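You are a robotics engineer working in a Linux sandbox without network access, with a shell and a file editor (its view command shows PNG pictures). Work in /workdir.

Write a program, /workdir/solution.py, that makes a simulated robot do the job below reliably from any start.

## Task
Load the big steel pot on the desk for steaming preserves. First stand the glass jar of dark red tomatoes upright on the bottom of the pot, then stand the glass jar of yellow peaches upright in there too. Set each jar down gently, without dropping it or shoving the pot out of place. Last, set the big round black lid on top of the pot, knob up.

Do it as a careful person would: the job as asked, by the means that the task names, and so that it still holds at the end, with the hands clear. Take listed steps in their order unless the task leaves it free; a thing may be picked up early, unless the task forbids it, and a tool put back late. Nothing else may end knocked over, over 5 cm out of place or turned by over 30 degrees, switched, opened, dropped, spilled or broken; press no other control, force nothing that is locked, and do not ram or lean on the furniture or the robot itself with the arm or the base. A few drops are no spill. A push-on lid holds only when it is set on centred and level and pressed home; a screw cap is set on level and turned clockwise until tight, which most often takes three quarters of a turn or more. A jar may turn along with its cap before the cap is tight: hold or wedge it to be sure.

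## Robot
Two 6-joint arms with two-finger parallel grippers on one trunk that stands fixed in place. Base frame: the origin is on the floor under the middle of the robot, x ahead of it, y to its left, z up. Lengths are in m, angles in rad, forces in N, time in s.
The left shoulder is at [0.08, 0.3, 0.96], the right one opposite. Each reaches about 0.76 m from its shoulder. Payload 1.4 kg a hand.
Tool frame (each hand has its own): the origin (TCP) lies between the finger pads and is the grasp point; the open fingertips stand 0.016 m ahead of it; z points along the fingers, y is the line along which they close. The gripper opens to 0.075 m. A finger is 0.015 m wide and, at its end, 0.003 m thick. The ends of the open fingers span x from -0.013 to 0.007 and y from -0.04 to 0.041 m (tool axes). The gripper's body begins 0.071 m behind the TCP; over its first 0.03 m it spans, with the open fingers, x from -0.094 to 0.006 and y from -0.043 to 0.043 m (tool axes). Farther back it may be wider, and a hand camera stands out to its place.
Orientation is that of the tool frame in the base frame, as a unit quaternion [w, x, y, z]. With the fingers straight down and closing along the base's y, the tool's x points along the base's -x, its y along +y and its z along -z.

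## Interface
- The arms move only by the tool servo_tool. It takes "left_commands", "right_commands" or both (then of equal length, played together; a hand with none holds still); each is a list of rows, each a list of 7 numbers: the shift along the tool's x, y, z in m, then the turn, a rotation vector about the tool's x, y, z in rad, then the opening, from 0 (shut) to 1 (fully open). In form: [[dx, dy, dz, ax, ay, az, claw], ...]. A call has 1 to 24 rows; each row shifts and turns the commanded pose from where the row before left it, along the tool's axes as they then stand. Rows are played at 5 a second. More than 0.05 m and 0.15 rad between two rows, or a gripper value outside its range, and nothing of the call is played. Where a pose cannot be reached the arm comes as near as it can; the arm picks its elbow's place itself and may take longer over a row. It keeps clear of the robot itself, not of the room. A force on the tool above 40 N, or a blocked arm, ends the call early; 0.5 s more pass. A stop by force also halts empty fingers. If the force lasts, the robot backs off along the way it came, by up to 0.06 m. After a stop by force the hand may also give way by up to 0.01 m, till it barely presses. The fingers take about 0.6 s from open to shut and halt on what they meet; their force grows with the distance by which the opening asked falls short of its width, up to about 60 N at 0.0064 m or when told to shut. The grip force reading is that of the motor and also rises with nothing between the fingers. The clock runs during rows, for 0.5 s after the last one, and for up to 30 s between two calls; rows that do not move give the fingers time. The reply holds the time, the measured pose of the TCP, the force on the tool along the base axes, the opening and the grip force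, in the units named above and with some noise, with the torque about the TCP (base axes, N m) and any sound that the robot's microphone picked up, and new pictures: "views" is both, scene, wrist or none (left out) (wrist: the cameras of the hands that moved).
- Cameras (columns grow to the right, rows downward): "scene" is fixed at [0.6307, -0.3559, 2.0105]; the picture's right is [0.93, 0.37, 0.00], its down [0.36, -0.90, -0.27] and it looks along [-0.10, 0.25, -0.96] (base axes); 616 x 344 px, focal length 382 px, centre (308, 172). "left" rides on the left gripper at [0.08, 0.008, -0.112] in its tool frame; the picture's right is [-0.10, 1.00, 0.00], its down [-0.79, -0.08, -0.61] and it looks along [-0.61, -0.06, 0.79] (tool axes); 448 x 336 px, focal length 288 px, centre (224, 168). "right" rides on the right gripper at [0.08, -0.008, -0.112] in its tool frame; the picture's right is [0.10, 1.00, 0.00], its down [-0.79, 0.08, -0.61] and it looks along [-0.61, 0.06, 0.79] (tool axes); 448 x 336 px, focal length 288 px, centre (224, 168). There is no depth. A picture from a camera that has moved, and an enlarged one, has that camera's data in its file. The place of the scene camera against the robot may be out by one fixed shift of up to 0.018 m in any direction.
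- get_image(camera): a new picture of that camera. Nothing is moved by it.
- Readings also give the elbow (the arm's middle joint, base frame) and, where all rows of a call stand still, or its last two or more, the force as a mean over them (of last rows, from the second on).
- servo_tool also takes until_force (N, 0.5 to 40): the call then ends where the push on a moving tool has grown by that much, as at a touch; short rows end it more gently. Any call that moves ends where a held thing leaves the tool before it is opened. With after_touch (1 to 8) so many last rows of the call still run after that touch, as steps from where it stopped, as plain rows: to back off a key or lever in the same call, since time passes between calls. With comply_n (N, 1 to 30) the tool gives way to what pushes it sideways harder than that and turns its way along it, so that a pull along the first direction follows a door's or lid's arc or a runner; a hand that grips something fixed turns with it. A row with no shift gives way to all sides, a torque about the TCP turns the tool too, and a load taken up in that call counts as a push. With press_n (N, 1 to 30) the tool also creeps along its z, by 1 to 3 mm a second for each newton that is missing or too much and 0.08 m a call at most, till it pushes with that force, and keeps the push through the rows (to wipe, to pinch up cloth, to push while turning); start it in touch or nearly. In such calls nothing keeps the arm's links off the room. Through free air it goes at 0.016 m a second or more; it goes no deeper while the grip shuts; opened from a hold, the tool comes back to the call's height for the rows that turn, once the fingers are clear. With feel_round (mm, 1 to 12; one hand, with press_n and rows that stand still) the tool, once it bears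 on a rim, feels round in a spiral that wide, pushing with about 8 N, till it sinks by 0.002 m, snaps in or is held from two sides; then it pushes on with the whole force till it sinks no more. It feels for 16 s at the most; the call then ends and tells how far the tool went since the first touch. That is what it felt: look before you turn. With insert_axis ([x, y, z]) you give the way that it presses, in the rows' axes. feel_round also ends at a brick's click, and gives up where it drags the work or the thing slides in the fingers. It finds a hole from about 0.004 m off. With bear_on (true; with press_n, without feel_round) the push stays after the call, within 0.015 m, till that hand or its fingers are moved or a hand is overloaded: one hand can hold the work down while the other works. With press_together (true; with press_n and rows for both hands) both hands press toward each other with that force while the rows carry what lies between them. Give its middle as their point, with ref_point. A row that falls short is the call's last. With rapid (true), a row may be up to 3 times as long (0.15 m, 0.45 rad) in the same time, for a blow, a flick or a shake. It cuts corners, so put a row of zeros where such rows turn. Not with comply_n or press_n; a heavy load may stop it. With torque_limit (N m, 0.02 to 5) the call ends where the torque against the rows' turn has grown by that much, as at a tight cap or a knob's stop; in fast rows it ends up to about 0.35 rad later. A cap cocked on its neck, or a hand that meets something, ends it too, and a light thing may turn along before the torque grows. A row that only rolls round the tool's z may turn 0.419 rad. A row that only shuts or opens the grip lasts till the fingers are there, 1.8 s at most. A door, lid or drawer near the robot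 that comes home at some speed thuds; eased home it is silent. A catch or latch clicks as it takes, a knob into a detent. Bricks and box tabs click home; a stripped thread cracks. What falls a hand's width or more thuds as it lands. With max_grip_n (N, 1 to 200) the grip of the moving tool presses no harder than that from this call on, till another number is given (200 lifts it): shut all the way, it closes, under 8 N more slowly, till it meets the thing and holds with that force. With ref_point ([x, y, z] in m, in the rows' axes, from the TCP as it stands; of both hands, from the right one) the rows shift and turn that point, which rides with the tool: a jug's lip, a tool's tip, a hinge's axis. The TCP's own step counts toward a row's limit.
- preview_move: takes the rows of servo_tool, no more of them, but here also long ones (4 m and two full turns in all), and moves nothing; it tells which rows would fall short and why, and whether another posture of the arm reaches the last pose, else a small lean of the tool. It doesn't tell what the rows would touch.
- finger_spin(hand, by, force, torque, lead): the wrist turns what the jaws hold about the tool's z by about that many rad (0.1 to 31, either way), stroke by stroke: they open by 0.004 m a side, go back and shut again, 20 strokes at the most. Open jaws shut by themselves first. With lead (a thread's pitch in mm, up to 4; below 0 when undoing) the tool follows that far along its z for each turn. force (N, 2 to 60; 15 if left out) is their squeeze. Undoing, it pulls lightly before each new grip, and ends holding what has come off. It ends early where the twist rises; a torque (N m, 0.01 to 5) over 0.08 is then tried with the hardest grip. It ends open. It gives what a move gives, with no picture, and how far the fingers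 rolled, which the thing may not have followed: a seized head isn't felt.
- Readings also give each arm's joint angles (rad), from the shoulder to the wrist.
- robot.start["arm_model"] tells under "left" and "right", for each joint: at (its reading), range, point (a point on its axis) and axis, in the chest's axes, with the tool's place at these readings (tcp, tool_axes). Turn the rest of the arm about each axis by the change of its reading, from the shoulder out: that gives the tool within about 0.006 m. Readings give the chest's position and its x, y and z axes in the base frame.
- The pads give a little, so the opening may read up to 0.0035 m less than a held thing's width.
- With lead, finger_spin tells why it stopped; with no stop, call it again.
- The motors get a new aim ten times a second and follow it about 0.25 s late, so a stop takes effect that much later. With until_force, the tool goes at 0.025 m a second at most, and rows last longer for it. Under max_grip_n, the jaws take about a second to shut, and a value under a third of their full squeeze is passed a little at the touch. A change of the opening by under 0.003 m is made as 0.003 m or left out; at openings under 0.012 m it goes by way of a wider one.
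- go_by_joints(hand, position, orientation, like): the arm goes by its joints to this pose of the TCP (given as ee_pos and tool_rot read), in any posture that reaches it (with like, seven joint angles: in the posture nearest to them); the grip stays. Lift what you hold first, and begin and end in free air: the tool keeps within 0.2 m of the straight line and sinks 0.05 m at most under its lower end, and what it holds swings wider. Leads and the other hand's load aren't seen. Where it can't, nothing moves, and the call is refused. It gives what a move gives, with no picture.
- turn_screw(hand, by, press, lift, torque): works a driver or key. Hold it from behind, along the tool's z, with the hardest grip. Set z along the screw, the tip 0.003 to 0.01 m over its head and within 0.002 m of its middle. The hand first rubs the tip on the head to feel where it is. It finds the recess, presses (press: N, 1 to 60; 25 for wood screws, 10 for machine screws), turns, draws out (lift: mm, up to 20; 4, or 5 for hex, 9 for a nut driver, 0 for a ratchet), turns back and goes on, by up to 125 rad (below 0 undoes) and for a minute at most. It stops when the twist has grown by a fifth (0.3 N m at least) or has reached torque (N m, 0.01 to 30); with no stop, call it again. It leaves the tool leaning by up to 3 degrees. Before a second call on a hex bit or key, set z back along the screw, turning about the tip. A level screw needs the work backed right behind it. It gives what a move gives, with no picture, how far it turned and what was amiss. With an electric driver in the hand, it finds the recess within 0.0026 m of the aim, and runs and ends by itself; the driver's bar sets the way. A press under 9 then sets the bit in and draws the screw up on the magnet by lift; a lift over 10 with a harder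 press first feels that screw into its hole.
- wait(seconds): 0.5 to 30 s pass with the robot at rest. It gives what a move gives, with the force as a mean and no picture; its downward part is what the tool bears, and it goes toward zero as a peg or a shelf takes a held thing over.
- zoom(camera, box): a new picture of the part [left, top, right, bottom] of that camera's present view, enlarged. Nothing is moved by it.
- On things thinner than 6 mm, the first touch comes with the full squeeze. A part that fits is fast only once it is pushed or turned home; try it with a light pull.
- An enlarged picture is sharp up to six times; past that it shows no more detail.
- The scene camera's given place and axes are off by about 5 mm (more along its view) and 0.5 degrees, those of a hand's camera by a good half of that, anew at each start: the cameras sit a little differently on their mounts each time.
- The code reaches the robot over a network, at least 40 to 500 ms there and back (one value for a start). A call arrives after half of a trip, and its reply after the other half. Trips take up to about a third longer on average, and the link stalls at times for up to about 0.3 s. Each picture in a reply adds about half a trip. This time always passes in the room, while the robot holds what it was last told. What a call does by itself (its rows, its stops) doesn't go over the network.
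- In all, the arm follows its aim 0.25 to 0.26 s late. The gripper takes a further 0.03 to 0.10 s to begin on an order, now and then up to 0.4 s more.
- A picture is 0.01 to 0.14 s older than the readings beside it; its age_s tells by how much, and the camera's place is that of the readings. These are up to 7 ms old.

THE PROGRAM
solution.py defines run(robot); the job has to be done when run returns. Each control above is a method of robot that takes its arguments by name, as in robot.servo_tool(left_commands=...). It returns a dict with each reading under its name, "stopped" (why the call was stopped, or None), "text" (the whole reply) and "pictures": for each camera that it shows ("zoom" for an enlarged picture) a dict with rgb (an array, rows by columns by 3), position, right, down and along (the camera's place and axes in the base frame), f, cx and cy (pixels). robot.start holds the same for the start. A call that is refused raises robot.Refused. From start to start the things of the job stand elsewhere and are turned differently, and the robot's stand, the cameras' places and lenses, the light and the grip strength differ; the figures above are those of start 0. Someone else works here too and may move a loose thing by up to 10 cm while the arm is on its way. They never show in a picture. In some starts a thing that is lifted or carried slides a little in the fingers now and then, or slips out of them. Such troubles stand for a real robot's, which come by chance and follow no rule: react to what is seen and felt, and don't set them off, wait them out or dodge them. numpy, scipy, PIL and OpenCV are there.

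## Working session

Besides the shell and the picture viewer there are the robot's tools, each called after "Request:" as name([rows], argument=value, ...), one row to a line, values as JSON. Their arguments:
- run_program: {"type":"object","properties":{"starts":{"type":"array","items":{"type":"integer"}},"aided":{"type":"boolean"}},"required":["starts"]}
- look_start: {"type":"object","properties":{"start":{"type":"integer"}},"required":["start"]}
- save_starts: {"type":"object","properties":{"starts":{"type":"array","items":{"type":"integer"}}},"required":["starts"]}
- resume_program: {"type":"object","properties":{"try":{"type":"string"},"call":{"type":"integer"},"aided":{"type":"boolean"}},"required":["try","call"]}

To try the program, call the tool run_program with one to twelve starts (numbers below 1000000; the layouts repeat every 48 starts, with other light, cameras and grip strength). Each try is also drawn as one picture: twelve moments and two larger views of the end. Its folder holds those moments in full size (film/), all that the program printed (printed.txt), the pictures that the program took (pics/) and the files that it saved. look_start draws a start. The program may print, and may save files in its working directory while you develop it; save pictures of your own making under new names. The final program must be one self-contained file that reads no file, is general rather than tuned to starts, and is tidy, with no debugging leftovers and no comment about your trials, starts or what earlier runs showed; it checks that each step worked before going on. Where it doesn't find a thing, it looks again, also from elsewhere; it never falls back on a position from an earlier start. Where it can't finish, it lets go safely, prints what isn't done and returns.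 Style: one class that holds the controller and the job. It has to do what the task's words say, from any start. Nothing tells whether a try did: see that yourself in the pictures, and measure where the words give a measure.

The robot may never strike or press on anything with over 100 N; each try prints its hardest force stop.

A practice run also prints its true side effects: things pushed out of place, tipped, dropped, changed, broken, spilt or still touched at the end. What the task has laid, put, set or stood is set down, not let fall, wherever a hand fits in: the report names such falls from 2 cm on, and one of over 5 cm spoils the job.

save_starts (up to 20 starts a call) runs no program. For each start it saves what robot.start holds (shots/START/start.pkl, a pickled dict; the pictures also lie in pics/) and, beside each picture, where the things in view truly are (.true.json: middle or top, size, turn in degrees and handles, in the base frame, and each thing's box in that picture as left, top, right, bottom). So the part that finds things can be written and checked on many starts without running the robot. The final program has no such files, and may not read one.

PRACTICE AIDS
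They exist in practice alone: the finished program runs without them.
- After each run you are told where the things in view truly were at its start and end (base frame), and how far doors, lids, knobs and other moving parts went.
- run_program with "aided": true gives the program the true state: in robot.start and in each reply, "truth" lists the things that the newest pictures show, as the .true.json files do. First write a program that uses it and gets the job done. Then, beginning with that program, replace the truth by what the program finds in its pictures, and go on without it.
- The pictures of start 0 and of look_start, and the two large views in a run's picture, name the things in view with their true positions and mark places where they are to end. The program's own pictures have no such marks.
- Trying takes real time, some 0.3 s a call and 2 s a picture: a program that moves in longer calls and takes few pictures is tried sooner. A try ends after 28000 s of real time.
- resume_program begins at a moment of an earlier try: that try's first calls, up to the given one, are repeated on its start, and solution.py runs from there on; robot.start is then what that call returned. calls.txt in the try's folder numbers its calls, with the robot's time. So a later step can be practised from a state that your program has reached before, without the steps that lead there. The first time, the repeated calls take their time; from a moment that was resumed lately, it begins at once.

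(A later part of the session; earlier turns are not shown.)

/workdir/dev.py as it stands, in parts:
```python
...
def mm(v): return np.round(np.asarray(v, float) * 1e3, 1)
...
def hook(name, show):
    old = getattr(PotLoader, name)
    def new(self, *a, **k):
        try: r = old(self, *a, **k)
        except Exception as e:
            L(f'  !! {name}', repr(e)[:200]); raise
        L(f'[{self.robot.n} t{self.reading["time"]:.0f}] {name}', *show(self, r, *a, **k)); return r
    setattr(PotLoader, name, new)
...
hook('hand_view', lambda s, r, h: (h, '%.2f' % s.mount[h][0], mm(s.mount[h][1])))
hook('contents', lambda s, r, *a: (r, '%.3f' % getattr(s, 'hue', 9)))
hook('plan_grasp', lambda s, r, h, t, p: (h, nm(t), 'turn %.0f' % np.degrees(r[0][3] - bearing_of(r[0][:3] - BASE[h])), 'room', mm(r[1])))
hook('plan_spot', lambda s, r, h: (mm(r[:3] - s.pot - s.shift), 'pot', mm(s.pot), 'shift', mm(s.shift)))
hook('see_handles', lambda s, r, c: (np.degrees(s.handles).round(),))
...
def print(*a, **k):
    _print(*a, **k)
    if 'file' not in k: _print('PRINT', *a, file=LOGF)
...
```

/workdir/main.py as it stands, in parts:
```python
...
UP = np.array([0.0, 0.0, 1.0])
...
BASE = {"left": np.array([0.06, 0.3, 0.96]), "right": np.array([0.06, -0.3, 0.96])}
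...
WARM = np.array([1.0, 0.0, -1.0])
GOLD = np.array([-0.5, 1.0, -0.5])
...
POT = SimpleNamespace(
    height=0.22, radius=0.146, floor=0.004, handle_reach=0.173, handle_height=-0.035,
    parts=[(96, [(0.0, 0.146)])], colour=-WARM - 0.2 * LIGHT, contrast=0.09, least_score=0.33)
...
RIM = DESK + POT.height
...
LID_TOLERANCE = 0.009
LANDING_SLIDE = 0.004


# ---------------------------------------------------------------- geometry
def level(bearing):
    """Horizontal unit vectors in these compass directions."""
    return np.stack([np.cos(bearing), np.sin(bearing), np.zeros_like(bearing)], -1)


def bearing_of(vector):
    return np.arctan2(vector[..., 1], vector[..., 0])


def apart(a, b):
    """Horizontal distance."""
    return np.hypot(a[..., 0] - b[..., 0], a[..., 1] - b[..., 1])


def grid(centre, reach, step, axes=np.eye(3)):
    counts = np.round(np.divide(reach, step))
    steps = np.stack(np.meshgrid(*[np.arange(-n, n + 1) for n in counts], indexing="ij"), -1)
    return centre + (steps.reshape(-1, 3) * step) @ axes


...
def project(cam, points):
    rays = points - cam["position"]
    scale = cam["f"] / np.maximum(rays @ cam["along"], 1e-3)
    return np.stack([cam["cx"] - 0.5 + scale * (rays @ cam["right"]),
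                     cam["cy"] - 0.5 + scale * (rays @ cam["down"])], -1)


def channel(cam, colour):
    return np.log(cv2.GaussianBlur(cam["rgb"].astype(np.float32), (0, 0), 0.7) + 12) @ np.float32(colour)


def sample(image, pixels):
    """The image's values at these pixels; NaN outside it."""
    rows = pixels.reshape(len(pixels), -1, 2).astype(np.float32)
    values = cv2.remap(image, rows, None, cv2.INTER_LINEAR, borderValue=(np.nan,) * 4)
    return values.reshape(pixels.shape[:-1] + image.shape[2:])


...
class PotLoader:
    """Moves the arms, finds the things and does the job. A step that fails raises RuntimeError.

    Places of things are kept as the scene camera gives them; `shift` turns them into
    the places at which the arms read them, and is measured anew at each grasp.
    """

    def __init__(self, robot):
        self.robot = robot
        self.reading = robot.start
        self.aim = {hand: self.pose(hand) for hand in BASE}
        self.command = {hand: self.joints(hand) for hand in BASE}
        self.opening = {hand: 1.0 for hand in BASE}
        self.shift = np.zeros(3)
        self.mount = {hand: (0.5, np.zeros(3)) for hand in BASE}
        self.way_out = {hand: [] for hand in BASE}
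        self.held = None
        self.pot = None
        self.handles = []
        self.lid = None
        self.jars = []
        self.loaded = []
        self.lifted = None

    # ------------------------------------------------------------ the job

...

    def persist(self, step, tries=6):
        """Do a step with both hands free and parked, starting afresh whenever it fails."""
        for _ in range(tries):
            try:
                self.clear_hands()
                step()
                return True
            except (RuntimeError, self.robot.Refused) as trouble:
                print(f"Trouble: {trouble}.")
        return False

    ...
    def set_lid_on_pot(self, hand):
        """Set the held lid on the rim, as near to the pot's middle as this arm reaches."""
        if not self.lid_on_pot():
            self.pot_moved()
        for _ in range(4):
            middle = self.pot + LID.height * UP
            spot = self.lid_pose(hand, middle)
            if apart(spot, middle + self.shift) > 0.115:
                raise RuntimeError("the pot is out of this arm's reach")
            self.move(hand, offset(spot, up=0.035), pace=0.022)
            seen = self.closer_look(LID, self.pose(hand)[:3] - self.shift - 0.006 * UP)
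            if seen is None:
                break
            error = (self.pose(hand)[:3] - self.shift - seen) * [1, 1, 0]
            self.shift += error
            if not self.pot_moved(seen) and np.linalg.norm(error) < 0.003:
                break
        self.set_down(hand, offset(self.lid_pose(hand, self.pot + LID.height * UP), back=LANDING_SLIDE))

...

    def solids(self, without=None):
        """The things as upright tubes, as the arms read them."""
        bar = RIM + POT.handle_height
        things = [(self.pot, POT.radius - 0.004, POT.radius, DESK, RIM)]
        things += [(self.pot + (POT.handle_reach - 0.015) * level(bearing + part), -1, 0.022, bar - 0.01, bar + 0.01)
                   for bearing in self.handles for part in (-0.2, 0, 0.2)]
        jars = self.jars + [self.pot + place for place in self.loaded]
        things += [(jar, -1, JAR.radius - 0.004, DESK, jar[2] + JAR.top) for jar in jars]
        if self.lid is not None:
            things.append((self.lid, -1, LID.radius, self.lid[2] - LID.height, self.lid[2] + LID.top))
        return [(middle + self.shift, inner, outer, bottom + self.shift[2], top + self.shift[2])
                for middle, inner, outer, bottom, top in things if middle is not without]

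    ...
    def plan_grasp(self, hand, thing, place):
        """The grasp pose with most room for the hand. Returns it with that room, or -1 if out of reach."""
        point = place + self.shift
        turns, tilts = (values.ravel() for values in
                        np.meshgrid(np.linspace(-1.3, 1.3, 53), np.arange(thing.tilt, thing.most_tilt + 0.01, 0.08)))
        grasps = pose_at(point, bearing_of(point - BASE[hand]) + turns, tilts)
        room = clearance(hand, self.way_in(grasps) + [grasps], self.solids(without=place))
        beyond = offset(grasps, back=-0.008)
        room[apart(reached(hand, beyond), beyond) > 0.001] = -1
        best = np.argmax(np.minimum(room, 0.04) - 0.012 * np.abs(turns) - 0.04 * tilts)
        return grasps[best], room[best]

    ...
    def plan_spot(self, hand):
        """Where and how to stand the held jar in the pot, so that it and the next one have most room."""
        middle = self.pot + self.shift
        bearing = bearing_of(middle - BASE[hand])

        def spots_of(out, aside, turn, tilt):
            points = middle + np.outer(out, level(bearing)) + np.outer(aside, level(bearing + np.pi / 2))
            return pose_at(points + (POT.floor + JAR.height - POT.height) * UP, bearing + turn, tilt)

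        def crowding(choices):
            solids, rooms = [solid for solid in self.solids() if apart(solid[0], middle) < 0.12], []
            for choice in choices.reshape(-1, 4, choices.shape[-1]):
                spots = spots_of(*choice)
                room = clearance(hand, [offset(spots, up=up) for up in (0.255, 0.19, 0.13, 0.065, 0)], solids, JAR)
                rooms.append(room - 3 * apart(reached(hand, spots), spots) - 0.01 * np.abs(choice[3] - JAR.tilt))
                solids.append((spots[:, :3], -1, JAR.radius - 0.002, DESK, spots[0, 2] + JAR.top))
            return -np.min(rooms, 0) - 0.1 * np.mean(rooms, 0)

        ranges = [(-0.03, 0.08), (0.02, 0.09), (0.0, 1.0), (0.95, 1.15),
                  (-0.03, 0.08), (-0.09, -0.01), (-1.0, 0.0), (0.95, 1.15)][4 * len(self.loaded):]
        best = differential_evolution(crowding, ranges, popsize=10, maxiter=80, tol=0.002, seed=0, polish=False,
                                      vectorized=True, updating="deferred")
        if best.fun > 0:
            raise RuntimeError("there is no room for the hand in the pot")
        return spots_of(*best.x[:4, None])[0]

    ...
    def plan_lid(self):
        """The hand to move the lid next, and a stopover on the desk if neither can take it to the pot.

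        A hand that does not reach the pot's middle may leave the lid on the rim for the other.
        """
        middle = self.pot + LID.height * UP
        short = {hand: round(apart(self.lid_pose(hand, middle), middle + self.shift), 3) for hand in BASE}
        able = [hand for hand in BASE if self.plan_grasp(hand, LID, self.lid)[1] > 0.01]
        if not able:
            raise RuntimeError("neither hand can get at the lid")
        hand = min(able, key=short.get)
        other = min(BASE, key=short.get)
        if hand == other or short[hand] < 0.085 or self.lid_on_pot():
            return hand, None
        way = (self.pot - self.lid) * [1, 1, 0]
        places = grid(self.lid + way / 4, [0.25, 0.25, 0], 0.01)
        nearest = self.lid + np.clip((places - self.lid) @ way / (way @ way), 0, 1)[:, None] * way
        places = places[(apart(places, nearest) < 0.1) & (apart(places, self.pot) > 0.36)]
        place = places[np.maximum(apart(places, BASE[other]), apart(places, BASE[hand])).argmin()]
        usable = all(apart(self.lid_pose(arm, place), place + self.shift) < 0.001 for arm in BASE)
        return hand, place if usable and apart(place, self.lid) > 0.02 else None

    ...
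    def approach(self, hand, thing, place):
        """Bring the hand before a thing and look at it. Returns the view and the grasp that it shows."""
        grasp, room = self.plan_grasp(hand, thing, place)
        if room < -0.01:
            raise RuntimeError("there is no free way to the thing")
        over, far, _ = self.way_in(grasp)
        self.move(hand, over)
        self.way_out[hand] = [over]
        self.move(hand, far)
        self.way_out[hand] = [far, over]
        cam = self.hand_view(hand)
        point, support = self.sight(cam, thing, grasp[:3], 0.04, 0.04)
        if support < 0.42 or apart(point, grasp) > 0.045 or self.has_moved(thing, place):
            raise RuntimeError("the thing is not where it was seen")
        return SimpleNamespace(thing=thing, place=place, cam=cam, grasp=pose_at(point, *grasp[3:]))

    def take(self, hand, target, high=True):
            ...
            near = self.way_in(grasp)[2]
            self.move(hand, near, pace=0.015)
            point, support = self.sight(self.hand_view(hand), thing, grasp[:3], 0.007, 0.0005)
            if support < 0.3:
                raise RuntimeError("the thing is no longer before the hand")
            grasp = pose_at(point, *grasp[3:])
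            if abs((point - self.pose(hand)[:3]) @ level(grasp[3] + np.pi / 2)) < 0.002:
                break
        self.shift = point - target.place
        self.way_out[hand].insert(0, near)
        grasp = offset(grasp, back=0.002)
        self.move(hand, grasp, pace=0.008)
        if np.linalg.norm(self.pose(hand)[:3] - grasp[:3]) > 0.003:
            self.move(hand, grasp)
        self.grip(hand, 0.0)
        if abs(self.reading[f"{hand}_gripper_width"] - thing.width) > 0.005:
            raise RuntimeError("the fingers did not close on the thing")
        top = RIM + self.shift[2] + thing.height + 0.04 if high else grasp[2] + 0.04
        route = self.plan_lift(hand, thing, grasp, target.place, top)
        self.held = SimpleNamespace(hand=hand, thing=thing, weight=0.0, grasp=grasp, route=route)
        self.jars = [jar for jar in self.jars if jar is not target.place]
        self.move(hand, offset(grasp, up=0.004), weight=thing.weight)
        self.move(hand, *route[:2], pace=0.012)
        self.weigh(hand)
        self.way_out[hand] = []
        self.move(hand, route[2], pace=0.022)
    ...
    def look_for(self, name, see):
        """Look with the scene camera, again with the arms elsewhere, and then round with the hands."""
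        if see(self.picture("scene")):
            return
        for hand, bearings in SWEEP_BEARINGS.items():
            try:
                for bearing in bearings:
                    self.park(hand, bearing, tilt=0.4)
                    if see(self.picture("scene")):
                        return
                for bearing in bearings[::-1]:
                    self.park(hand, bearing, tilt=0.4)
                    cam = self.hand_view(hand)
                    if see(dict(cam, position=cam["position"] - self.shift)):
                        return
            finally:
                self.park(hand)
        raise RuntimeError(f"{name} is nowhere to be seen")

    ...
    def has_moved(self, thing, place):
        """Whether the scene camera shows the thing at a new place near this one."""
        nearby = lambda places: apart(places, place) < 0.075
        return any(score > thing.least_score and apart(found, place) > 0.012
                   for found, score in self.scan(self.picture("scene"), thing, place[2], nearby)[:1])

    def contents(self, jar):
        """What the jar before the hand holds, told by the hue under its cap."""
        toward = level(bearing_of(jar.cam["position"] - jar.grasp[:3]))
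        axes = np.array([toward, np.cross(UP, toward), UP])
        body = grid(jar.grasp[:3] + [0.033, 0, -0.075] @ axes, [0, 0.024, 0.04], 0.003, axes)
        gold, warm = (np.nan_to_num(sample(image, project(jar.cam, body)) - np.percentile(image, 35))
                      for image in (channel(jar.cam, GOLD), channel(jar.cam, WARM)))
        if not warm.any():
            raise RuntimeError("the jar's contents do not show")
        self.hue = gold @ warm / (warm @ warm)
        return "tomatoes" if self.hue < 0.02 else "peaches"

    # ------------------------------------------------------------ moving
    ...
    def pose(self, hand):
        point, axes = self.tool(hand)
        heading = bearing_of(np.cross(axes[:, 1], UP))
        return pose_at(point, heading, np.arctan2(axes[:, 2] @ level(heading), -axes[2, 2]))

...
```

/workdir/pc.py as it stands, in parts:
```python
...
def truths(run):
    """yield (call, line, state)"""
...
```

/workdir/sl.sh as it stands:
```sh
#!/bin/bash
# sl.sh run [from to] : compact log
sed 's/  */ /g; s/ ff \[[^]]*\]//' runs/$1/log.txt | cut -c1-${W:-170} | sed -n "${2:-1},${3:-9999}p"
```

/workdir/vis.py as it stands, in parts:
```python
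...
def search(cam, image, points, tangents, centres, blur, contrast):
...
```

```bash
cd /workdir && cp main.py main_v15.py && python3 - <<'E'
s=open('main.py').read()
def rep(a,b,n=1):
    global s
    assert s.count(a)==n,(a,s.count(a))
    s=s.replace(a,b)
rep("""    Places of things are kept as the scene camera gives them; `shift` turns them into
    the places at which the arms read them, and is measured anew at each grasp.""",
"""    Places of things are kept as the scene camera gives them; a hand's `shift` turns them
    into the places at which that hand reads them, and is measured anew at each grasp.""")
rep("        self.shift = np.zeros(3)\n","        self.shift = {hand: np.zeros(3) for hand in BASE}\n")
rep("        self.lifted = None\n","        self.lifted = None\n        self.detour = 0.0\n")
rep('''    def persist(self, step, tries=6):
        """Do a step with both hands free and parked, starting afresh whenever it fails."""
        for _ in range(tries):
''','''    def persist(self, step):
        """Do a step with both hands free and parked, starting afresh from another side whenever it fails."""
        for self.detour in DETOURS:
''')
rep("LANDING_SLIDE = 0.004\n","LANDING_SLIDE = 0.004\nDETOURS = (0.0, 0.0, 0.4, -0.4, 0.2, -0.2)\n")
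rep('''        """Set the held lid on the rim, as near to the pot's middle as this arm reaches."""
''','''        """Set the held lid on the rim, as near to the pot's middle as this arm reaches."""
        shift = self.shift[hand]
''')
rep("if apart(spot, middle + self.shift) > 0.115:","if apart(spot, middle + shift) > 0.115:")
rep("self.pose(hand)[:3] - self.shift - 0.006 * UP","self.pose(hand)[:3] - shift - 0.006 * UP")
rep("""(self.pose(hand)[:3] - self.shift - seen) * [1, 1, 0]
            self.shift += error""","""(self.pose(hand)[:3] - shift - seen) * [1, 1, 0]
            shift = self.shift[hand] = shift + error""")
rep('''    def solids(self, without=None):
        """The things as upright tubes, as the arms read them."""
        bar = RIM + POT.handle_height
''','''    def solids(self, hand, without=None):
        """The things as upright tubes, as this hand reads them."""
        shift, bar = self.shift[hand], RIM + POT.handle_height
''')
rep("[(middle + self.shift, inner, outer, bottom + self.shift[2], top + self.shift[2])","[(middle + shift, inner, outer, bottom + shift[2], top + shift[2])")
rep("point = place + self.shift\n","point = place + self.shift[hand]\n",2)
rep("self.solids(without=place)","self.solids(hand, without=place)",2)
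rep("0.012 * np.abs(turns) - 0.04 * tilts","0.012 * np.abs(turns - self.detour) - 0.04 * tilts")
rep("middle = self.pot + self.shift\n","middle = self.pot + self.shift[hand]\n")
rep("for solid in self.solids() if","for solid in self.solids(hand) if")
rep("middle + self.shift), 3)","middle + self.shift[hand]), 3)")
rep("place + self.shift) < 0.001","place + self.shift[arm]) < 0.001")
rep("""        self.shift = point - target.place
""","""        for arm, shift in self.shift.items():
            self.shift[arm] = np.where([True, True, arm == hand], point - target.place, shift)
""")
rep("RIM + self.shift[2] + thing.height","RIM + self.shift[hand][2] + thing.height")
rep('position=cam["position"] - self.shift)','position=cam["position"] - self.shift[hand])')
rep("grasp[:3], 0.04, 0.04)","grasp[:3], 0.04, 0.05)")
rep('''        """Whether the scene camera shows the thing at a new place near this one."""
        nearby = lambda places: apart(places, place) < 0.075
''','''        """Whether the scene camera shows the thing at a new place on the desk near this one."""
        if place[2] > RIM:
            return False
        nearby = lambda places: apart(places, place) < 0.075
''')
rep('''        self.hue = gold @ warm / (warm @ warm)
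        return "tomatoes" if self.hue < 0.02 else "peaches"
''','''        return "tomatoes" if gold @ warm < 0.045 * (warm @ warm) else "peaches"
''')
open('main.py','w').write(s)
d=open('dev.py').read()
d=d.replace("""hook('contents', lambda s, r, *a: (r, '%.3f' % getattr(s, 'hue', 9)))""","""def hue(jar):
    toward = level(bearing_of(jar.cam["position"] - jar.grasp[:3]))
    axes = np.array([toward, np.cross(UP, toward), UP])
    body = grid(jar.grasp[:3] + [0.033, 0, -0.075] @ axes, [0, 0.024, 0.04], 0.003, axes)
    gold, warm = (np.nan_to_num(sample(image, project(jar.cam, body)) - np.percentile(image, 35))
                  for image in (channel(jar.cam, GOLD), channel(jar.cam, WARM)))
    return gold @ warm / (warm @ warm)
hook('contents', lambda s, r, j: (r, '%.3f' % hue(j)))""")
d=d.replace("mm(r[:3] - s.pot - s.shift), 'pot', mm(s.pot), 'shift', mm(s.shift)","mm(r[:3] - s.pot - s.shift[h]), 'pot', mm(s.pot), 'shift', mm(s.shift[h])")
open('dev.py','w').write(d)
E
grep -n "shift" main.py | cut -c1-150; cat main.py dev.py > solution.py; python3 -c "import ast;ast.parse(open('solution.py').read())"; ./sl.sh 014_start32 | grep -v glide | tail -32 | cut -c1-140
```

```text
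299:    Places of things are kept as the scene camera gives them; a hand's `shift` turns them
309:        self.shift = {hand: np.zeros(3) for hand in BASE}
408:        shift = self.shift[hand]
414:            if apart(spot, middle + shift) > 0.115:
417:            seen = self.closer_look(LID, self.pose(hand)[:3] - shift - 0.006 * UP)
420:            error = (self.pose(hand)[:3] - shift - seen) * [1, 1, 0]
421:            shift = self.shift[hand] = shift + error
433:        shift, bar = self.shift[hand], RIM + POT.handle_height
441:        return [(middle + shift, inner, outer, bottom + shift[2], top + shift[2])
451:        point = place + self.shift[hand]
472:        middle = self.pot + self.shift[hand]
498:        point = place + self.shift[hand]
507:        short = {hand: round(apart(self.lid_pose(hand, middle), middle + self.shift[hand]), 3) for hand in BASE}
520:        usable = all(apart(self.lid_pose(arm, place), place + self.shift[arm]) < 0.001 for arm in BASE)
553:        for arm, shift in self.shift.items():
554:            self.shift[arm] = np.where([True, True, arm == hand], point - target.place, shift)
563:        top = RIM + self.shift[hand][2] + thing.height + 0.04 if high else grasp[2] + 0.04
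652:                    if see(dict(cam, position=cam["position"] - self.shift[hand])):
868:        shifts = np.einsum("kij,ki->kj", axes, np.diff(frames.point, axis=0))
870:        rows = np.c_[shifts, turns, np.full(len(axes), self.opening[hand])]
[150 t239] hand_view right 0.64 [ 4.2 0.4 -2.3]
[150 t239] sight LID hand [ 474.7 -173.6 1029.7] d [-6.5 9.8 -3.7] sup 0.69
[151 t239] scan LID [([520, -225, 1034], 0.35), ([470, -165, 1034], 0.29), ([530, -135, 1034], 0.08)]
[153 t242] hand_view right 0.67 [ 4.3 0.5 -2.3]
[153 t242] sight LID hand [ 474.8 -173.8 1030.3] d [ 0.1 -0.2 0.6] sup 0.68
[155 t246] grip right 0.0 0.0389 55.8
 TRUE 156 lid (0.473, -0.172, 1.007) 0
 TRUE 157 lid (0.469, -0.174, 1.017) 2
 TRUE 158 lid (0.468, -0.174, 1.038) 1
 TRUE 159 lid (0.472, -0.172, 1.046) 0
[159 t252] weigh 5.38
 TRUE 160 lid (0.471, -0.172, 1.045) 0
 TRUE 161 lid (0.525, -0.22, 1.04) 0
[162 t255] sight LID fixed [ 522.8 -217.4 1063.4] d [-0.1 11.4 0. ] sup 0.80
[163 t255] scan POT [([395, -220, 975], 0.04), ([400, -280, 975], 0.04), ([430, -135, 975], 0.03)]
 TRUE 164 lid (0.526, -0.233, 1.038) 0
[165 t257] sight LID fixed [ 523.7 -229.7 1061.7] d [0.2 0.3 0. ] sup 0.91
[166 t257] scan POT [([400, -250, 975], 0.04), ([395, -175, 975], 0.03), ([585, -105, 975], 0.03)]
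 TRUE 167 lid (0.526, -0.233, 1.037) 0
 TRUE 168 lid (0.525, -0.233, 1.03) 0
 TRUE 169 lid (0.525, -0.233, 1.024) 0
 TRUE 170 lid (0.525, -0.233, 1.018) 0
 TRUE 171 lid (0.525, -0.233, 1.01) 0
 TRUE 172 lid (0.525, -0.233, 1.007) 0
 TRUE 173 lid (0.529, -0.233, 1.007) 0
 TRUE 174 lid (0.53, -0.232, 1.007) 0
[176 t271] grip right 1.0 0.0747 0.0
[181 t280] scan LID [([275, 25, 814], 0.14), ([275, -130, 814], 0.12), ([275, 125, 814], 0.12)]
[181 t280] scan LID [([525, -230, 1034], 0.74), ([585, -130, 1034], 0.28), ([645, -120, 1034], 0.11)]
[182 t280] sight LID fixed [ 527.6 -229.2 1034. ] d [2.6 0.8 0. ] sup 0.93
[183 t280] scan POT [([580, -125, 975], 0.04), ([485, -230, 975], 0.04), ([420, -145, 975], 0.02)]
PRINT Done.
```

Request:
run_program(starts=[22,23,506,507,508,509,510,511,513,514,515,516], aided=true)

```text
start 22: the program ran to its end; ended at 286 s after 162 calls; force stops 0; side effects: none; picture: runs/016_start22/film.png
truly, at the start (base frame, m): preserving jar middle [0.486, -0.385, 0.82], turned 108.0 degrees; stock pot top [0.619, -0.111, 0.759], turned -97.0 degrees; preserving jar middle [0.653, -0.419, 0.82], turned -133.0 degrees; stock pot lid middle [0.654, 0.284, 0.787], turned -89.0 degrees; steel stock pot middle [0.619, -0.111, 0.865], turned -97.0 degrees
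truly, at the end (base frame, m): stock pot lid middle [0.622, -0.113, 1.007], turned -107.0 degrees; steel stock pot middle [0.619, -0.111, 0.865], turned -97.0 degrees
Trouble: the thing is not where it was seen.
Done.

start 23: the program ran to its end; ended at 347 s after 172 calls; force stops 0; side effects: none; picture: runs/016_start23/film.png
truly, at the start (base frame, m): preserving jar middle [0.543, -0.445, 0.82], turned 151.0 degrees; stock pot top [0.576, -0.193, 0.759], turned -98.0 degrees; preserving jar middle [0.662, -0.494, 0.82], turned 105.0 degrees; stock pot lid middle [0.628, 0.186, 0.787], turned -86.0 degrees; steel stock pot middle [0.576, -0.193, 0.865], turned -98.0 degrees
truly, at the end (base frame, m): stock pot lid middle [0.577, -0.19, 1.007], turned -120.0 degrees; steel stock pot middle [0.576, -0.193, 0.865], turned -98.0 degrees
truly, parts that move: filament printer door turns from 0 (shut) to 100 (open) degrees: 0 at the start, 0 to 0 on the way, 0 at the end; filament printer start button slides from 0 (shut) to 5 (open) mm: -0 at the start, -0 to -0 on the way, -0 at the end
Done.

start 506: the program ran to its end; ended at 243 s after 129 calls; force stops 0; side effects: none; picture: runs/016_start506/film.png
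truly, at the start (base frame, m): preserving jar middle [0.509, -0.481, 0.82], turned -78.0 degrees; stock pot top [0.496, -0.148, 0.759], turned -83.0 degrees; preserving jar middle [0.563, -0.376, 0.82], turned -88.0 degrees; stock pot lid middle [0.547, 0.287, 0.787], turned -5.0 degrees; steel stock pot middle [0.496, -0.148, 0.865], turned -83.0 degrees; filament spool middle [0.745, 0.524, 0.996], turned 0.0 degrees; paper towel roll middle [0.81, 0.425, 0.895], turned 0.0 degrees
truly, at the end (base frame, m): stock pot lid middle [0.498, -0.15, 1.007], turned -52.0 degrees; steel stock pot middle [0.496, -0.148, 0.865], turned -83.0 degrees; filament spool middle [0.745, 0.524, 0.996], turned 0.0 degrees
Trouble: the thing is no longer before the hand.
Done.

start 507: the program ran to its end; ended at 273 s after 166 calls; force stops 0; side effects: none; picture: runs/016_start507/film.png
truly, at the start (base frame, m): preserving jar middle [0.477, -0.391, 0.82], turned -91.0 degrees; stock pot top [0.643, -0.124, 0.759], turned 79.0 degrees; preserving jar middle [0.679, -0.524, 0.82], turned 68.0 degrees; stock pot lid middle [0.548, 0.255, 0.787], turned -100.0 degrees; steel stock pot middle [0.643, -0.124, 0.865], turned 79.0 degrees
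truly, at the end (base frame, m): stock pot lid middle [0.644, -0.124, 1.007], turned -138.0 degrees; steel stock pot middle [0.643, -0.124, 0.865], turned 79.0 degrees; filament printer door middle [0.595, 0.767, 1.099], turned to 0.0 degrees (shut 0.0, open 100.0)
truly, parts that move: filament printer door turns from 0 (shut) to 100 (open) degrees: 0 at the start, 0 to 0 on the way, 0 at the end
Done.

start 508: the program ran to its end; ended at 266 s after 169 calls; force stops 0; side effects: none; picture: runs/016_start508/film.png
truly, at the start (base frame, m): preserving jar middle [0.417, -0.489, 0.82], turned -110.0 degrees; stock pot top [0.579, -0.163, 0.759], turned 76.0 degrees; preserving jar middle [0.613, -0.456, 0.82], turned -20.0 degrees; stock pot lid middle [0.576, 0.273, 0.787], turned -107.0 degrees; steel stock pot middle [0.579, -0.163, 0.865], turned 76.0 degrees
truly, at the end (base frame, m): stock pot lid middle [0.584, -0.161, 1.007], turned -148.0 degrees; steel stock pot middle [0.579, -0.163, 0.865], turned 76.0 degrees
Done.

start 509: the program ran to its end; ended at 268 s after 163 calls; force stops 0; side effects: none; picture: runs/016_start509/film.png
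truly, at the start (base frame, m): preserving jar middle [0.577, -0.399, 0.82], turned 7.0 degrees; stock pot top [0.542, -0.144, 0.759], turned -1.0 degrees; preserving jar middle [0.637, -0.537, 0.82], turned -137.0 degrees; stock pot lid middle [0.541, 0.223, 0.787], turned -179.0 degrees; steel stock pot middle [0.542, -0.144, 0.865], turned -1.0 degrees
truly, at the end (base frame, m): stock pot lid middle [0.542, -0.148, 1.007], turned 148.0 degrees; steel stock pot middle [0.542, -0.144, 0.865], turned -1.0 degrees
Done.

start 510: the program ran to its end; ended at 229 s after 119 calls; force stops 0; side effects: none; picture: runs/016_start510/film.png
truly, at the start (base frame, m): preserving jar middle [0.511, -0.527, 0.82], turned -88.0 degrees; stock pot top [0.541, -0.147, 0.759], turned 97.0 degrees; preserving jar middle [0.572, -0.394, 0.82], turned 40.0 degrees; stock pot lid middle [0.49, 0.233, 0.787], turned -92.0 degrees; steel stock pot middle [0.541, -0.147, 0.865], turned 97.0 degrees; filament spool middle [0.745, 0.524, 0.996], turned 0.0 degrees; paper towel roll middle [0.81, 0.425, 0.895], turned 0.0 degrees
truly, at the end (base frame, m): stock pot lid middle [0.543, -0.151, 1.007], turned -126.0 degrees; steel stock pot middle [0.541, -0.147, 0.865], turned 97.0 degrees; filament printer door middle [0.495, 0.767, 1.099], turned to 0.0 degrees (shut 0.0, open 100.0); filament spool middle [0.745, 0.524, 0.996], turned 0.0 degrees
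truly, parts that move: filament printer door turns from 0 (shut) to 100 (open) degrees: 0 at the start, 0 to 0 on the way, 0 at the end; filament printer start button slides from 0 (shut) to 5 (open) mm: -0 at the start, -0 to -0 on the way, -0 at the end
Done.

start 511: the program ran to its end; ended at 211 s after 120 calls; force stops 0; side effects: none; picture: runs/016_start511/film.png
truly, at the start (base frame, m): preserving jar middle [0.367, -0.523, 0.82], turned -97.0 degrees; stock pot top [0.532, -0.192, 0.759], turned 174.0 degrees; preserving jar middle [0.54, -0.498, 0.82], turned -116.0 degrees; stock pot lid middle [0.496, 0.242, 0.787], turned -172.0 degrees; steel stock pot middle [0.532, -0.192, 0.865], turned 174.0 degrees; filament spool middle [0.745, 0.524, 0.996], turned 0.0 degrees; paper towel roll middle [0.81, 0.425, 0.895], turned 0.0 degrees
truly, at the end (base frame, m): stock pot lid middle [0.533, -0.194, 1.007], turned 151.0 degrees; steel stock pot middle [0.532, -0.192, 0.865], turned 174.0 degrees; filament spool middle [0.745, 0.524, 0.996], turned 0.0 degrees
truly, parts that move: filament printer door turns from 0 (shut) to 100 (open) degrees: 0 at the start, 0 to 0 on the way, 0 at the end; filament printer start button slides from 0 (shut) to 5 (open) mm: -0 at the start, -0 to -0 on the way, -0 at the end
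Done.

start 513: the program ran to its end; ended at 243 s after 153 calls; force stops 0; side effects: none; picture: runs/016_start513/film.png
truly, at the start (base frame, m): preserving jar middle [0.522, -0.385, 0.82], turned 111.0 degrees; stock pot top [0.572, -0.07, 0.759], turned 78.0 degrees; preserving jar middle [0.56, -0.515, 0.82], turned 84.0 degrees; stock pot lid middle [0.611, 0.297, 0.787], turned -96.0 degrees; steel stock pot middle [0.572, -0.07, 0.865], turned 78.0 degrees
truly, at the end (base frame, m): stock pot lid middle [0.575, -0.073, 1.007], turned -132.0 degrees; steel stock pot middle [0.572, -0.07, 0.865], turned 78.0 degrees
truly, parts that move: filament printer door turns from 0 (shut) to 100 (open) degrees: 0 at the start, 0 to 0 on the way, 0 at the end
Trouble: the thing is not where it was seen.
Done.

start 514: the program ran to its end; ended at 274 s after 165 calls; force stops 0; side effects: none; picture: runs/016_start514/film.png
truly, at the start (base frame, m): preserving jar middle [0.463, -0.398, 0.82], turned -9.0 degrees; stock pot top [0.614, -0.147, 0.759], turned -93.0 degrees; preserving jar middle [0.659, -0.417, 0.82], turned 18.0 degrees; stock pot lid middle [0.592, 0.235, 0.787], turned -5.0 degrees; steel stock pot middle [0.614, -0.147, 0.865], turned -93.0 degrees
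truly, at the end (base frame, m): stock pot lid middle [0.619, -0.147, 1.007], turned -45.0 degrees; steel stock pot middle [0.614, -0.147, 0.865], turned -93.0 degrees; filament printer door middle [0.595, 0.767, 1.099], turned to 0.0 degrees (shut 0.0, open 100.0)
truly, parts that move: filament printer door turns from 0 (shut) to 100 (open) degrees: 0 at the start, 0 to 0 on the way, 0 at the end
Done.

start 515: the program ran to its end; ended at 245 s after 153 calls; force stops 0; side effects: none; picture: runs/016_start515/film.png
truly, at the start (base frame, m): preserving jar middle [0.493, -0.552, 0.82], turned -76.0 degrees; stock pot top [0.54, -0.166, 0.759], turned 84.0 degrees; preserving jar middle [0.618, -0.509, 0.82], turned 9.0 degrees; stock pot lid middle [0.56, 0.239, 0.787], turned -97.0 degrees; steel stock pot middle [0.54, -0.166, 0.865], turned 84.0 degrees
truly, at the end (base frame, m): stock pot lid middle [0.545, -0.167, 1.007], turned -121.0 degrees; steel stock pot middle [0.54, -0.166, 0.865], turned 84.0 degrees
Trouble: the thing is not where it was seen.
Done.

start 516: the program ran to its end; ended at 246 s after 153 calls; force stops 0; side effects: none; picture: runs/016_start516/film.png
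truly, at the start (base frame, m): preserving jar middle [0.49, -0.403, 0.82], turned 51.0 degrees; stock pot top [0.597, -0.153, 0.759], turned 80.0 degrees; preserving jar middle [0.657, -0.446, 0.82], turned 70.0 degrees; stock pot lid middle [0.593, 0.23, 0.787], turned -7.0 degrees; steel stock pot middle [0.597, -0.153, 0.865], turned 80.0 degrees
truly, at the end (base frame, m): stock pot lid middle [0.601, -0.153, 1.007], turned -47.0 degrees; steel stock pot middle [0.597, -0.153, 0.865], turned 80.0 degrees
Done.
```

```bash
cd /workdir && python3 st.py 016 2>&1 | tail -40 | cut -c1-200; grep -h "contents" runs/016*/log.txt | awk '{print $4,$5}' | sort | tr '\n' ';'; echo; grep -h -E "weigh" runs/016*/log.txt | awk '{printf "%s ",$4}'; echo; grep -h TEXT runs/016*/log.txt | cut -c1-300 | head
```

```text
16:23 jar r first [ -1.   8. -22.] last [  4.  -1. -15.] z -23..-15 W7.8 w 69.0..69.0 err [17. -8.]
16:23 jar r first [ -9.   7. -30.] last [ -6.  -8. -17.] z -31..-17 W8.2 w 67.7..67.7 err [15. -5.]
16:23 lid l first [-4.  0. 11.] last [-2. -5.  9.] z 5..11 W5.5 w 39.1..39.1 err [-43.  32.]
16:23 lid r first [ -5.  -5. -30.] last [ -4.  -5. -29.] z -32..-29 W4.7 w 36.0..36.7 err [1. 3.]
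16:506 jar r first [-8. -0. -9.] last [-10.   2.  -1.] z -9..-1 W7.7 w 68.0..68.0 err [12. -5.]
16:506 jar r first [-7. -4. -7.] last [  0.  -6. -11.] z -13..-7 W8.4 w 68.9..68.9 err [12.  9.]
16:506 lid l first [ -1.   0. -19.] last [ -9.  11. -23.] z -25..-18 W5.3 w 38.7..38.9 err [ 2. -2.]
16:507 jar r first [-7.  0.  1.] last [ 3.  1. -1.] z -4..1 W7.9 w 68.5..68.5 err [8. 2.]
16:507 jar r first [-7.  3. -5.] last [-10.   1.   1.] z -6..1 W8.6 w 68.7..68.7 err [-11.  -3.]
16:507 lid l first [1. 1. 8.] last [ 3. -4.  5.] z -0..8 W5.4 w 38.9..38.9 err [-51.  32.]
16:507 lid r first [ 2.  3. -1.] last [2. 1. 1.] z -2..1 W5.0 w 38.9..38.9 err [1. 0.]
16:508 jar r first [ -7.   5. -18.] last [ -1.   0. -15.] z -18..-15 W7.5 w 68.2..68.2 err [ 11. -10.]
16:508 jar r first [ -5.   5. -21.] last [-3. -2. -7.] z -22..-7 W8.2 w 68.6..68.6 err [10. -2.]
16:508 lid l first [3. 0. 4.] last [ 5. -3.  0.] z -2..4 W5.6 w 38.8..38.8 err [-22.  22.]
16:508 lid r first [ -3.  -4. -22.] last [ -2.  -1. -21.] z -23..-20 W4.6 w 37.2..37.4 err [5. 2.]
16:509 jar r first [ -3.   2. -10.] last [-16.  -1.  -5.] z -11..-5 W8.2 w 68.7..68.7 err [  8. -16.]
16:509 jar r first [ -7.   3. -17.] last [-2. -3. -8.] z -17..-8 W8.3 w 68.3..68.3 err [13. -3.]
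16:509 lid l first [-2. -0.  7.] last [-1. -7.  3.] z 1..7 W5.6 w 38.9..38.9 err [-14.   9.]
16:509 lid l first [-1. -9.  3.] last [-1. -8.  4.] z 0..4 W4.7 w 38.9..39.1 err [ 0. -4.]
16:510 jar r first [-9. -1. -6.] last [-4. -1. -2.] z -6..-2 W7.6 w 68.3..68.3 err [12. -5.]
16:510 jar r first [-3.  1. -3.] last [-4. -3. -1.] z -4..-1 W7.8 w 68.4..68.4 err [4. 6.]
16:510 lid r first [  3.  -6. -10.] last [ 4.  1. -0.] z -11..-0 W6.5 w 38.9..38.9 err [ 2. -4.]
16:511 jar r first [-10.   4. -10.] last [-2. -1. -5.] z -11..-5 W7.5 w 68.3..68.3 err [ 8. -8.]
16:511 jar r first [ -8.   1. -12.] last [-5. -5. -5.] z -12..-5 W7.8 w 68.3..68.3 err [11.  1.]
16:511 lid r first [ -4. -12. -21.] last [ -0.  -2. -14.] z -22..-14 W6.4 w 38.1..38.1 err [ 1. -2.]
16:513 jar r first [-6. -1.  2.] last [-1.  3.  1.] z -1..3 W8.0 w 69.4..69.4 err [8. 3.]
16:513 jar r first [-4. -0.  3.] last [-6.  3.  4.] z 2..4 W7.6 w 69.1..69.1 err [6. 4.]
16:513 lid l first [-2.  2. -8.] last [ -1.   4. -10.] z -13..-8 W5.3 w 39.1..39.1 err [ 3. -3.]
16:514 jar r first [-5. -2. -4.] last [-3. -1. -3.] z -5..-3 W7.9 w 68.5..68.5 err [16. -2.]
16:514 jar r first [-5. -1. -6.] last [-2. -4. -5.] z -8..-5 W8.0 w 68.3..68.3 err [6. 1.]
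16:514 lid l first [ -5.   3. -13.] last [ -3.   7. -17.] z -21..-13 W5.5 w 38.7..38.9 err [-48.  41.]
16:514 lid r first [-1.  0. -6.] last [-0. -0. -4.] z -7..-4 W5.1 w 38.9..38.9 err [5. 0.]
16:515 jar r first [-2. -1.  4.] last [4. 0. 6.] z 3..6 W7.9 w 68.9..68.9 err [14.  8.]
16:515 jar r first [-6.  1. -2.] last [-3. -2.  3.] z -2..3 W8.1 w 68.3..68.3 err [11.  4.]
16:515 lid l first [-2.  1. -7.] last [ -1.   4. -10.] z -13..-7 W5.4 w 38.9..38.9 err [-30.  28.]
16:515 lid r first [-5.  1. -2.] last [-3.  0.  0.] z -3..0 W5.2 w 38.9..38.9 err [ 5. -1.]
16:516 jar r first [ 3. -0. -2.] last [11. -2. -1.] z -5..-1 W7.9 w 68.9..68.9 err [ 7. 14.]
16:516 jar r first [ 2. -2. -6.] last [ 3. -3. -1.] z -8..-1 W8.2 w 68.6..68.9 err [ 9. 11.]
16:516 lid l first [ -1.   1. -28.] last [ -9.   6. -27.] z -31..-26 W5.4 w 38.2..38.2 err [-51.  44.]
16:516 lid r first [ 8. -1. -6.] last [ 8.  1. -5.] z -8..-5 W5.2 w 38.7..38.7 err [4. 0.]
peaches 0.124;peaches 0.125;peaches 0.126;peaches 0.126;peaches 0.127;peaches 0.129;peaches 0.132;peaches 0.134;peaches 0.134;peaches 0.134;peaches 0.135;peaches 0.140;peaches 0.155;tomatoes -0.050;tomatoes -0.060;tomatoes -0.061;tomatoes -0.086;tomatoes -0.092;tomatoes -0.101;tomatoes -0.117;tomatoes -0.126;tomatoes -0.127;tomatoes -0.139;tomatoes -0.158;tomatoes -0.165;
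7.67 7.96 5.62 4.49 7.75 8.15 5.48 4.74 7.74 8.38 5.30 7.87 8.57 5.41 4.98 7.45 8.17 5.61 4.57 8.19 8.31 5.62 4.70 7.62 7.80 6.50 7.47 7.77 6.36 7.97 7.55 5.30 7.91 7.99 5.47 5.11 7.86 8.11 5.42 5.22 7.90 8.23 5.36 5.23 
```

```bash
cd /workdir && ./sl.sh 016_start506 | grep -B22 -A12 "no longer" | cut -c1-150
```

```text
[38 t73] glide r [494 -75 887] [76 60] n2 W0.0 miss [ 0.1 -0.9 0.1] dq [ 2 -11 7 3 -5 -11] w 0.068
 TRUE 39 jar (0.492, -0.08, 0.824) 0
[39 t75] grip right 1.0 0.0751 0.0
[40 t76] glide r [494 -75 922] [76 60] n6 W0.0 miss [ 1.4 0.1 -0.8] dq [-4 20 -1 0 -2 2] w 0.0751
[41 t79] glide r [ 494 -75 1095] [76 60] n9 W0.0 miss [-0.2 -0.7 2.3] dq [-4 -9 -2 3 4 -4] w 0.0751
[42 t84] glide r [ 451 -404 1095] [ 9 47] n18 W0.0 miss [-2.8 0.8 -0.9] dq [-1 6 -6 -4 12 -3] w 0.0751
[43 t88] glide r [ 233 -569 1095] [-57 34] n18 W0.0 miss [-2.6 1.6 0.9] dq [ 0 3 4 -4 1 -3] w 0.0751
[44 t88] scan JAR [492 -81 884] 0.48 [ 543 -207 884] 0.22 [570 -84 884] 0.22
[45 t88] scan POT [ 505 -150 975] 0.56 [ 590 -115 975] 0.12 [ 625 -215 975] 0.11
[46 t88] scan JAR [ 570 -381 880] 0.47 [ 372 -489 880] 0.16 [ 372 -585 880] 0.13
[46 t88] plan_grasp right JAR turn 43 room 38.6
[47 t93] glide r [ 374 -529 1095] [-11 40] n13 W0.0 miss [-2.4 -1.5 1.2] dq [ -8 -13 9 -5 -8 4] w 0.0751
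[48 t96] glide r [ 502 -418 1095] [35 45] n13 W0.0 miss [-1.2 -1.6 3.9] dq [ -5 -18 7 -8 -12 5] w 0.0751
[49 t98] glide r [ 502 -418 934] [35 45] n8 W0.0 miss [-0.2 1.2 0.5] dq [ -2 -16 -5 5 -1 1] w 0.0751
[50 t98] hand_view right 0.97 [-0.5 2.2 4.7]
[50 t98] sight JAR hand [ 567.7 -375.9 873.5] d [ -0.4 -3.5 -10.2] sup 0.66
[51 t98] scan JAR [ 570 -381 880] 0.49 [ 570 -456 880] 0.04 [ 531 -318 880] -0.01
[51 t98] contents peaches 0.124
 TRUE 52 jar (0.657, -0.355, 0.82) 0
[52 t102] glide r [ 541 -394 884] [35 63] n8 W0.0 miss [0.4 0.5 2. ] dq [ -1 -16 -14 13 -7 -1] w 0.0751
[53 t102] hand_view right 0.97 [0.2 2.8 5.1]
[53 t102] sight JAR hand [ 570.7 -379.6 871.6] d [ 3. -3.7 -1.9] sup 0.16
PRINT Trouble: the thing is no longer before the hand.
[54 t104] glide r [ 502 -418 934] [35 45] n7 W0.0 miss [0.6 2.9 3.1] dq [ 2 8 7 -3 15 5] w 0.0751
[55 t108] glide r [ 502 -418 1095] [35 45] n14 W0.0 miss [0.1 0.6 2.7] dq [ 4 -5 -9 3 5 2] w 0.0751
[56 t111] glide r [ 374 -529 1095] [-11 40] n13 W0.0 miss [-0.4 2.2 0.8] dq [ 7 2 -4 7 2 -2] w 0.0751
[57 t115] glide r [ 233 -569 1095] [-57 34] n13 W0.0 miss [-1.6 1.7 -0.5] dq [ 1 8 -10 -3 6 -4] w 0.0751
[58 t115] scan POT [ 505 -150 975] 0.56 [ 595 -190 975] 0.12 [ 590 -115 975] 0.11
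[59 t115] scan JAR [ 663 -360 880] 0.45 [ 372 -489 880] 0.18 [363 -12 880] 0.14
[59 t115] plan_grasp right JAR turn 29 room 40.5
[60 t121] glide r [ 588 -384 1095] [24 45] n21 W0.0 miss [-0.4 -1.9 2.7] dq [ -5 4 -28 12 -10 5] w 0.0751
[61 t123] glide r [ 588 -384 934] [24 45] n8 W0.0 miss [-2.2 0.7 -3.9] dq [ -1 -13 3 4 -9 5] w 0.0751
[62 t123] hand_view right 0.97 [0.9 2.9 5.3]
[62 t123] sight JAR hand [ 665.6 -352.2 878.7] d [ 4.6 -0.9 -5. ] sup 0.68
[63 t123] scan JAR [ 666 -360 880] 0.47 [ 663 -420 880] 0.06 [ 651 -288 880] 0.00
```

```bash
cd /workdir && cat > gap.py <<'E'
import glob,re,sys,numpy as np,pc
first=sys.argv[1]
rows=[]
for d in sorted(glob.glob('runs/0*')):
    run=d.split('/')[1]
    if run[:3]<first: continue
    try: T=list(pc.truths(run))
    except Exception as e: continue
    spot=None;tr=[]
    for n,l,st in T:
        if 'pot' not in st: continue
        m=re.search(r'plan_spot \[([^\]]*)\]',l)
        if m: spot=np.array([float(x) for x in m[1].split()])/1e3; tr=[]; k=int(np.argmax([j[2] for j in st['jars']])); continue
        if spot is None: continue
        m=re.search(r'glide r \[[^\]]*\] \[([^\]]*)\]',l)
        if m: head=np.radians(float(m[1].split()[0]))
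        j=st['jars'][k]-st['pot']; o=st['jars'][1-k]-st['pot']
        if st['jars'][k][2]<0.9: tr.append(j)
        if 'grip right 1.0' in l:
            tr=np.array(tr); a=np.array([np.cos(head),np.sin(head)]); b=np.array([-a[1],a[0]])
            e0=tr[1][:2]-spot[:2]; e1=tr[-1][:2]-spot[:2]
            wall=0.142-0.041-np.hypot(tr[:,0],tr[:,1]).max(); oth=(np.hypot(*(tr[:,:2]-o[:2]).T).min()-0.082) if np.hypot(*o[:2])<0.12 else np.nan
            rows.append([e0@a,e0@b,e1@a,e1@b,wall,oth,0.101-np.hypot(*spot[:2]),np.sign(spot[1])/1e3]); 
            if wall<0.012 or oth<0.012: print(run,np.round(np.array(rows[-1])*1e3))
            spot=None
R=np.array(rows)*1e3; np.set_printoptions(suppress=True,precision=1,linewidth=150)
print('cols: descent fwd, lat, final fwd, lat, wall gap, jar gap, planned wall gap')
for name,sel in (('first',np.isnan(R[:,5])),('second',~np.isnan(R[:,5]))):
    print(name,sel.sum(),'mean',R[sel].mean(0),'\n   sd',R[sel].std(0),'\n   min',R[sel].min(0),'\n   max',R[sel].max(0))
E
python3 gap.py 014
```

```text
014_start0 [ 5. -2. 15. -7. 10. nan 24.  1.]Traceback (most recent call last):
  File "/workdir/gap.py", line 21, in <module>
    e0=tr[1][:2]-spot[:2]; e1=tr[-1][:2]-spot[:2]
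       ~~^^^
IndexError: index 1 is out of bounds for axis 0 with size 0
```

```bash
cd /workdir && sed -i "s/        if 'grip right 1.0' in l:/        if 'grip right 1.0' in l and len(tr)>2:/; s/k=int(np.argmax(\[j\[2\] for j in st\['jars'\]\]))/k=int(np.argmax([j[2] for j in st['jars']]))/" gap.py && sed -i "s/    spot=None;tr=\[\]/    spot=None;tr=[]\n    if len(T[-1][2]['jars'])<2: continue/" gap.py && python3 gap.py 014
```

```text
014_start0 [ 5. -2. 15. -7. 10. nan 24.  1.]
cols: descent fwd, lat, final fwd, lat, wall gap, jar gap, planned wall gap
first 32 mean [ -1.4  -5.6   3.9 -10.2  29.3   nan  28.8   1. ] 
   sd [6.9 4.8 7.5 5.  8.5 nan 2.1 0. ] 
   min [-16.8 -13.6 -17.2 -18.5  10.2   nan  23.1   1. ] 
   max [11.6  5.2 15.4  0.6 47.5  nan 30.9  1. ]/workdir/gap.py:30: RuntimeWarning: Mean of empty slice.
  print(name,sel.sum(),'mean',R[sel].mean(0),'\n   sd',R[sel].std(0),'\n   min',R[sel].min(0),'\n   max',R[sel].max(0))
numpy/_core/_methods.py:136: RuntimeWarning: invalid value encountered in divide
  ret = um.true_divide(
numpy/_core/_methods.py:222: RuntimeWarning: Degrees of freedom <= 0 for slice
  ret = _var(a, axis=axis, dtype=dtype, out=out, ddof=ddof,
numpy/_core/_methods.py:180: RuntimeWarning: invalid value encountered in divide
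  arrmean = um.true_divide(arrmean, div, out=arrmean,
numpy/_core/_methods.py:211: RuntimeWarning: invalid value encountered in divide
  ret = um.true_divide(
Traceback (most recent call last):
  File "/workdir/gap.py", line 30, in <module>
    print(name,sel.sum(),'mean',R[sel].mean(0),'\n   sd',R[sel].std(0),'\n   min',R[sel].min(0),'\n   max',R[sel].max(0))
                                                                                  ~~~~~~~~~~^^^
ValueError: zero-size array to reduction operation minimum which has no identity
```

```bash
cd /workdir && cat > gap.py <<'E'
import glob,re,sys,numpy as np
first=sys.argv[1]
rows=[]
for d in sorted(glob.glob('runs/0*')):
    run=d.split('/')[1]
    if run[:3]<first: continue
    spot=None;pot=None;prev=None
    try: f=open(d+'/log.txt')
    except Exception: continue
    for l in f:
        if 'TRUE' in l:
            for n,c in re.findall(r'(jar|lid|pot) \(([^)]*)\)',l):
                p=np.array(eval(c))
                if n=='pot': pot=p
                if n=='jar' and spot is not None and p[2]<0.9 and np.hypot(*(p-pot)[:2])<0.13 and (prev is None or np.hypot(*(p-pot-prev)[:2])>0.03): tr.append(p-pot)
            continue
        m=re.search(r'plan_spot \[([^\]]*)\]',l)
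        if m: spot=np.array([float(x) for x in m[1].split()])/1e3; tr=[]; continue
        if spot is None: continue
        m=re.search(r'glide r \[[^\]]*\] \[([^\]]*)\]',l)
        if m: head=np.radians(float(m[1].split()[0]))
        if 'grip right 1.0' in l and len(tr)>2:
            tr=np.array(tr); a=np.array([np.cos(head),np.sin(head)]); b=np.array([-a[1],a[0]])
            e0=tr[1][:2]-spot[:2]; e1=tr[-1][:2]-spot[:2]
            wall=0.142-0.041-np.hypot(tr[:,0],tr[:,1]).max(); oth=(np.hypot(*(tr[:,:2]-prev[:2]).T).min()-0.082) if prev is not None else np.nan
            rows.append([e0@a,e0@b,e1@a,e1@b,wall,oth,0.101-np.hypot(*spot[:2]),head/17.45]); 
            if wall<0.012 or oth<0.012: print(run,np.round(np.array(rows[-1])*1e3))
            spot=None; prev=tr[-1]
R=np.array(rows)*1e3; np.set_printoptions(suppress=True,precision=1,linewidth=150)
print('cols: descent fwd, lat, final fwd, lat, wall gap, jar gap, planned wall gap, heading')
for name,sel in (('first',np.isnan(R[:,5])),('second',~np.isnan(R[:,5]))):
    print(name,sel.sum(),'mean',R[sel].mean(0),'\n   sd',R[sel].std(0),'\n   min',R[sel].min(0),'\n   max',R[sel].max(0))
E
python3 gap.py 014
```

```text
014_start0 [ 5. -2. 15. -7. 10. nan 24. 63.]
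015_start23 [ 12.  -8.  17.   2.  11.  56.  28. -40.]
cols: descent fwd, lat, final fwd, lat, wall gap, jar gap, planned wall gap, heading
first 32 mean [ -1.4  -5.6   3.9 -10.2  29.3   nan  28.8  63.6] 
   sd [6.9 4.8 7.5 5.  8.5 nan 2.1 9.2] 
   min [-16.8 -13.6 -17.2 -18.5  10.2   nan  23.1  39. ] 
   max [11.6  5.2 15.4  0.6 47.5  nan 30.9 79. ]
second 32 mean [  1.    3.3   1.4   6.6  25.   46.1  28.9 -29.9] 
   sd [ 6.1  6.4 12.3  7.6  7.4  7.6  3.   9. ] 
   min [-15.6 -11.  -35.9 -11.7  11.1  20.1  22.9 -47. ] 
   max [12.2 20.3 16.6 29.1 39.7 56.2 35.4 -7. ]
```

```bash
cd /workdir && sed -i 's/if wall<0.012 or oth<0.012:/if wall<0.012 or oth<0.022 or np.hypot(*e1)>0.022:/' gap.py && python3 gap.py 014 | grep start
```

```text
014_start0 [ 5. -2. 15. -7. 10. nan 24. 63.]
014_start4 [-16. -11. -36. -12.  40.  27.  31. -35.]
015_start23 [ 12.  -8.  17.   2.  11.  56.  28. -40.]
015_start24 [  4.  20.  11.  29.  24.  48.  32. -35.]
015_start5 [-11.  12. -35.  20.  39.  20.  30. -26.]
```

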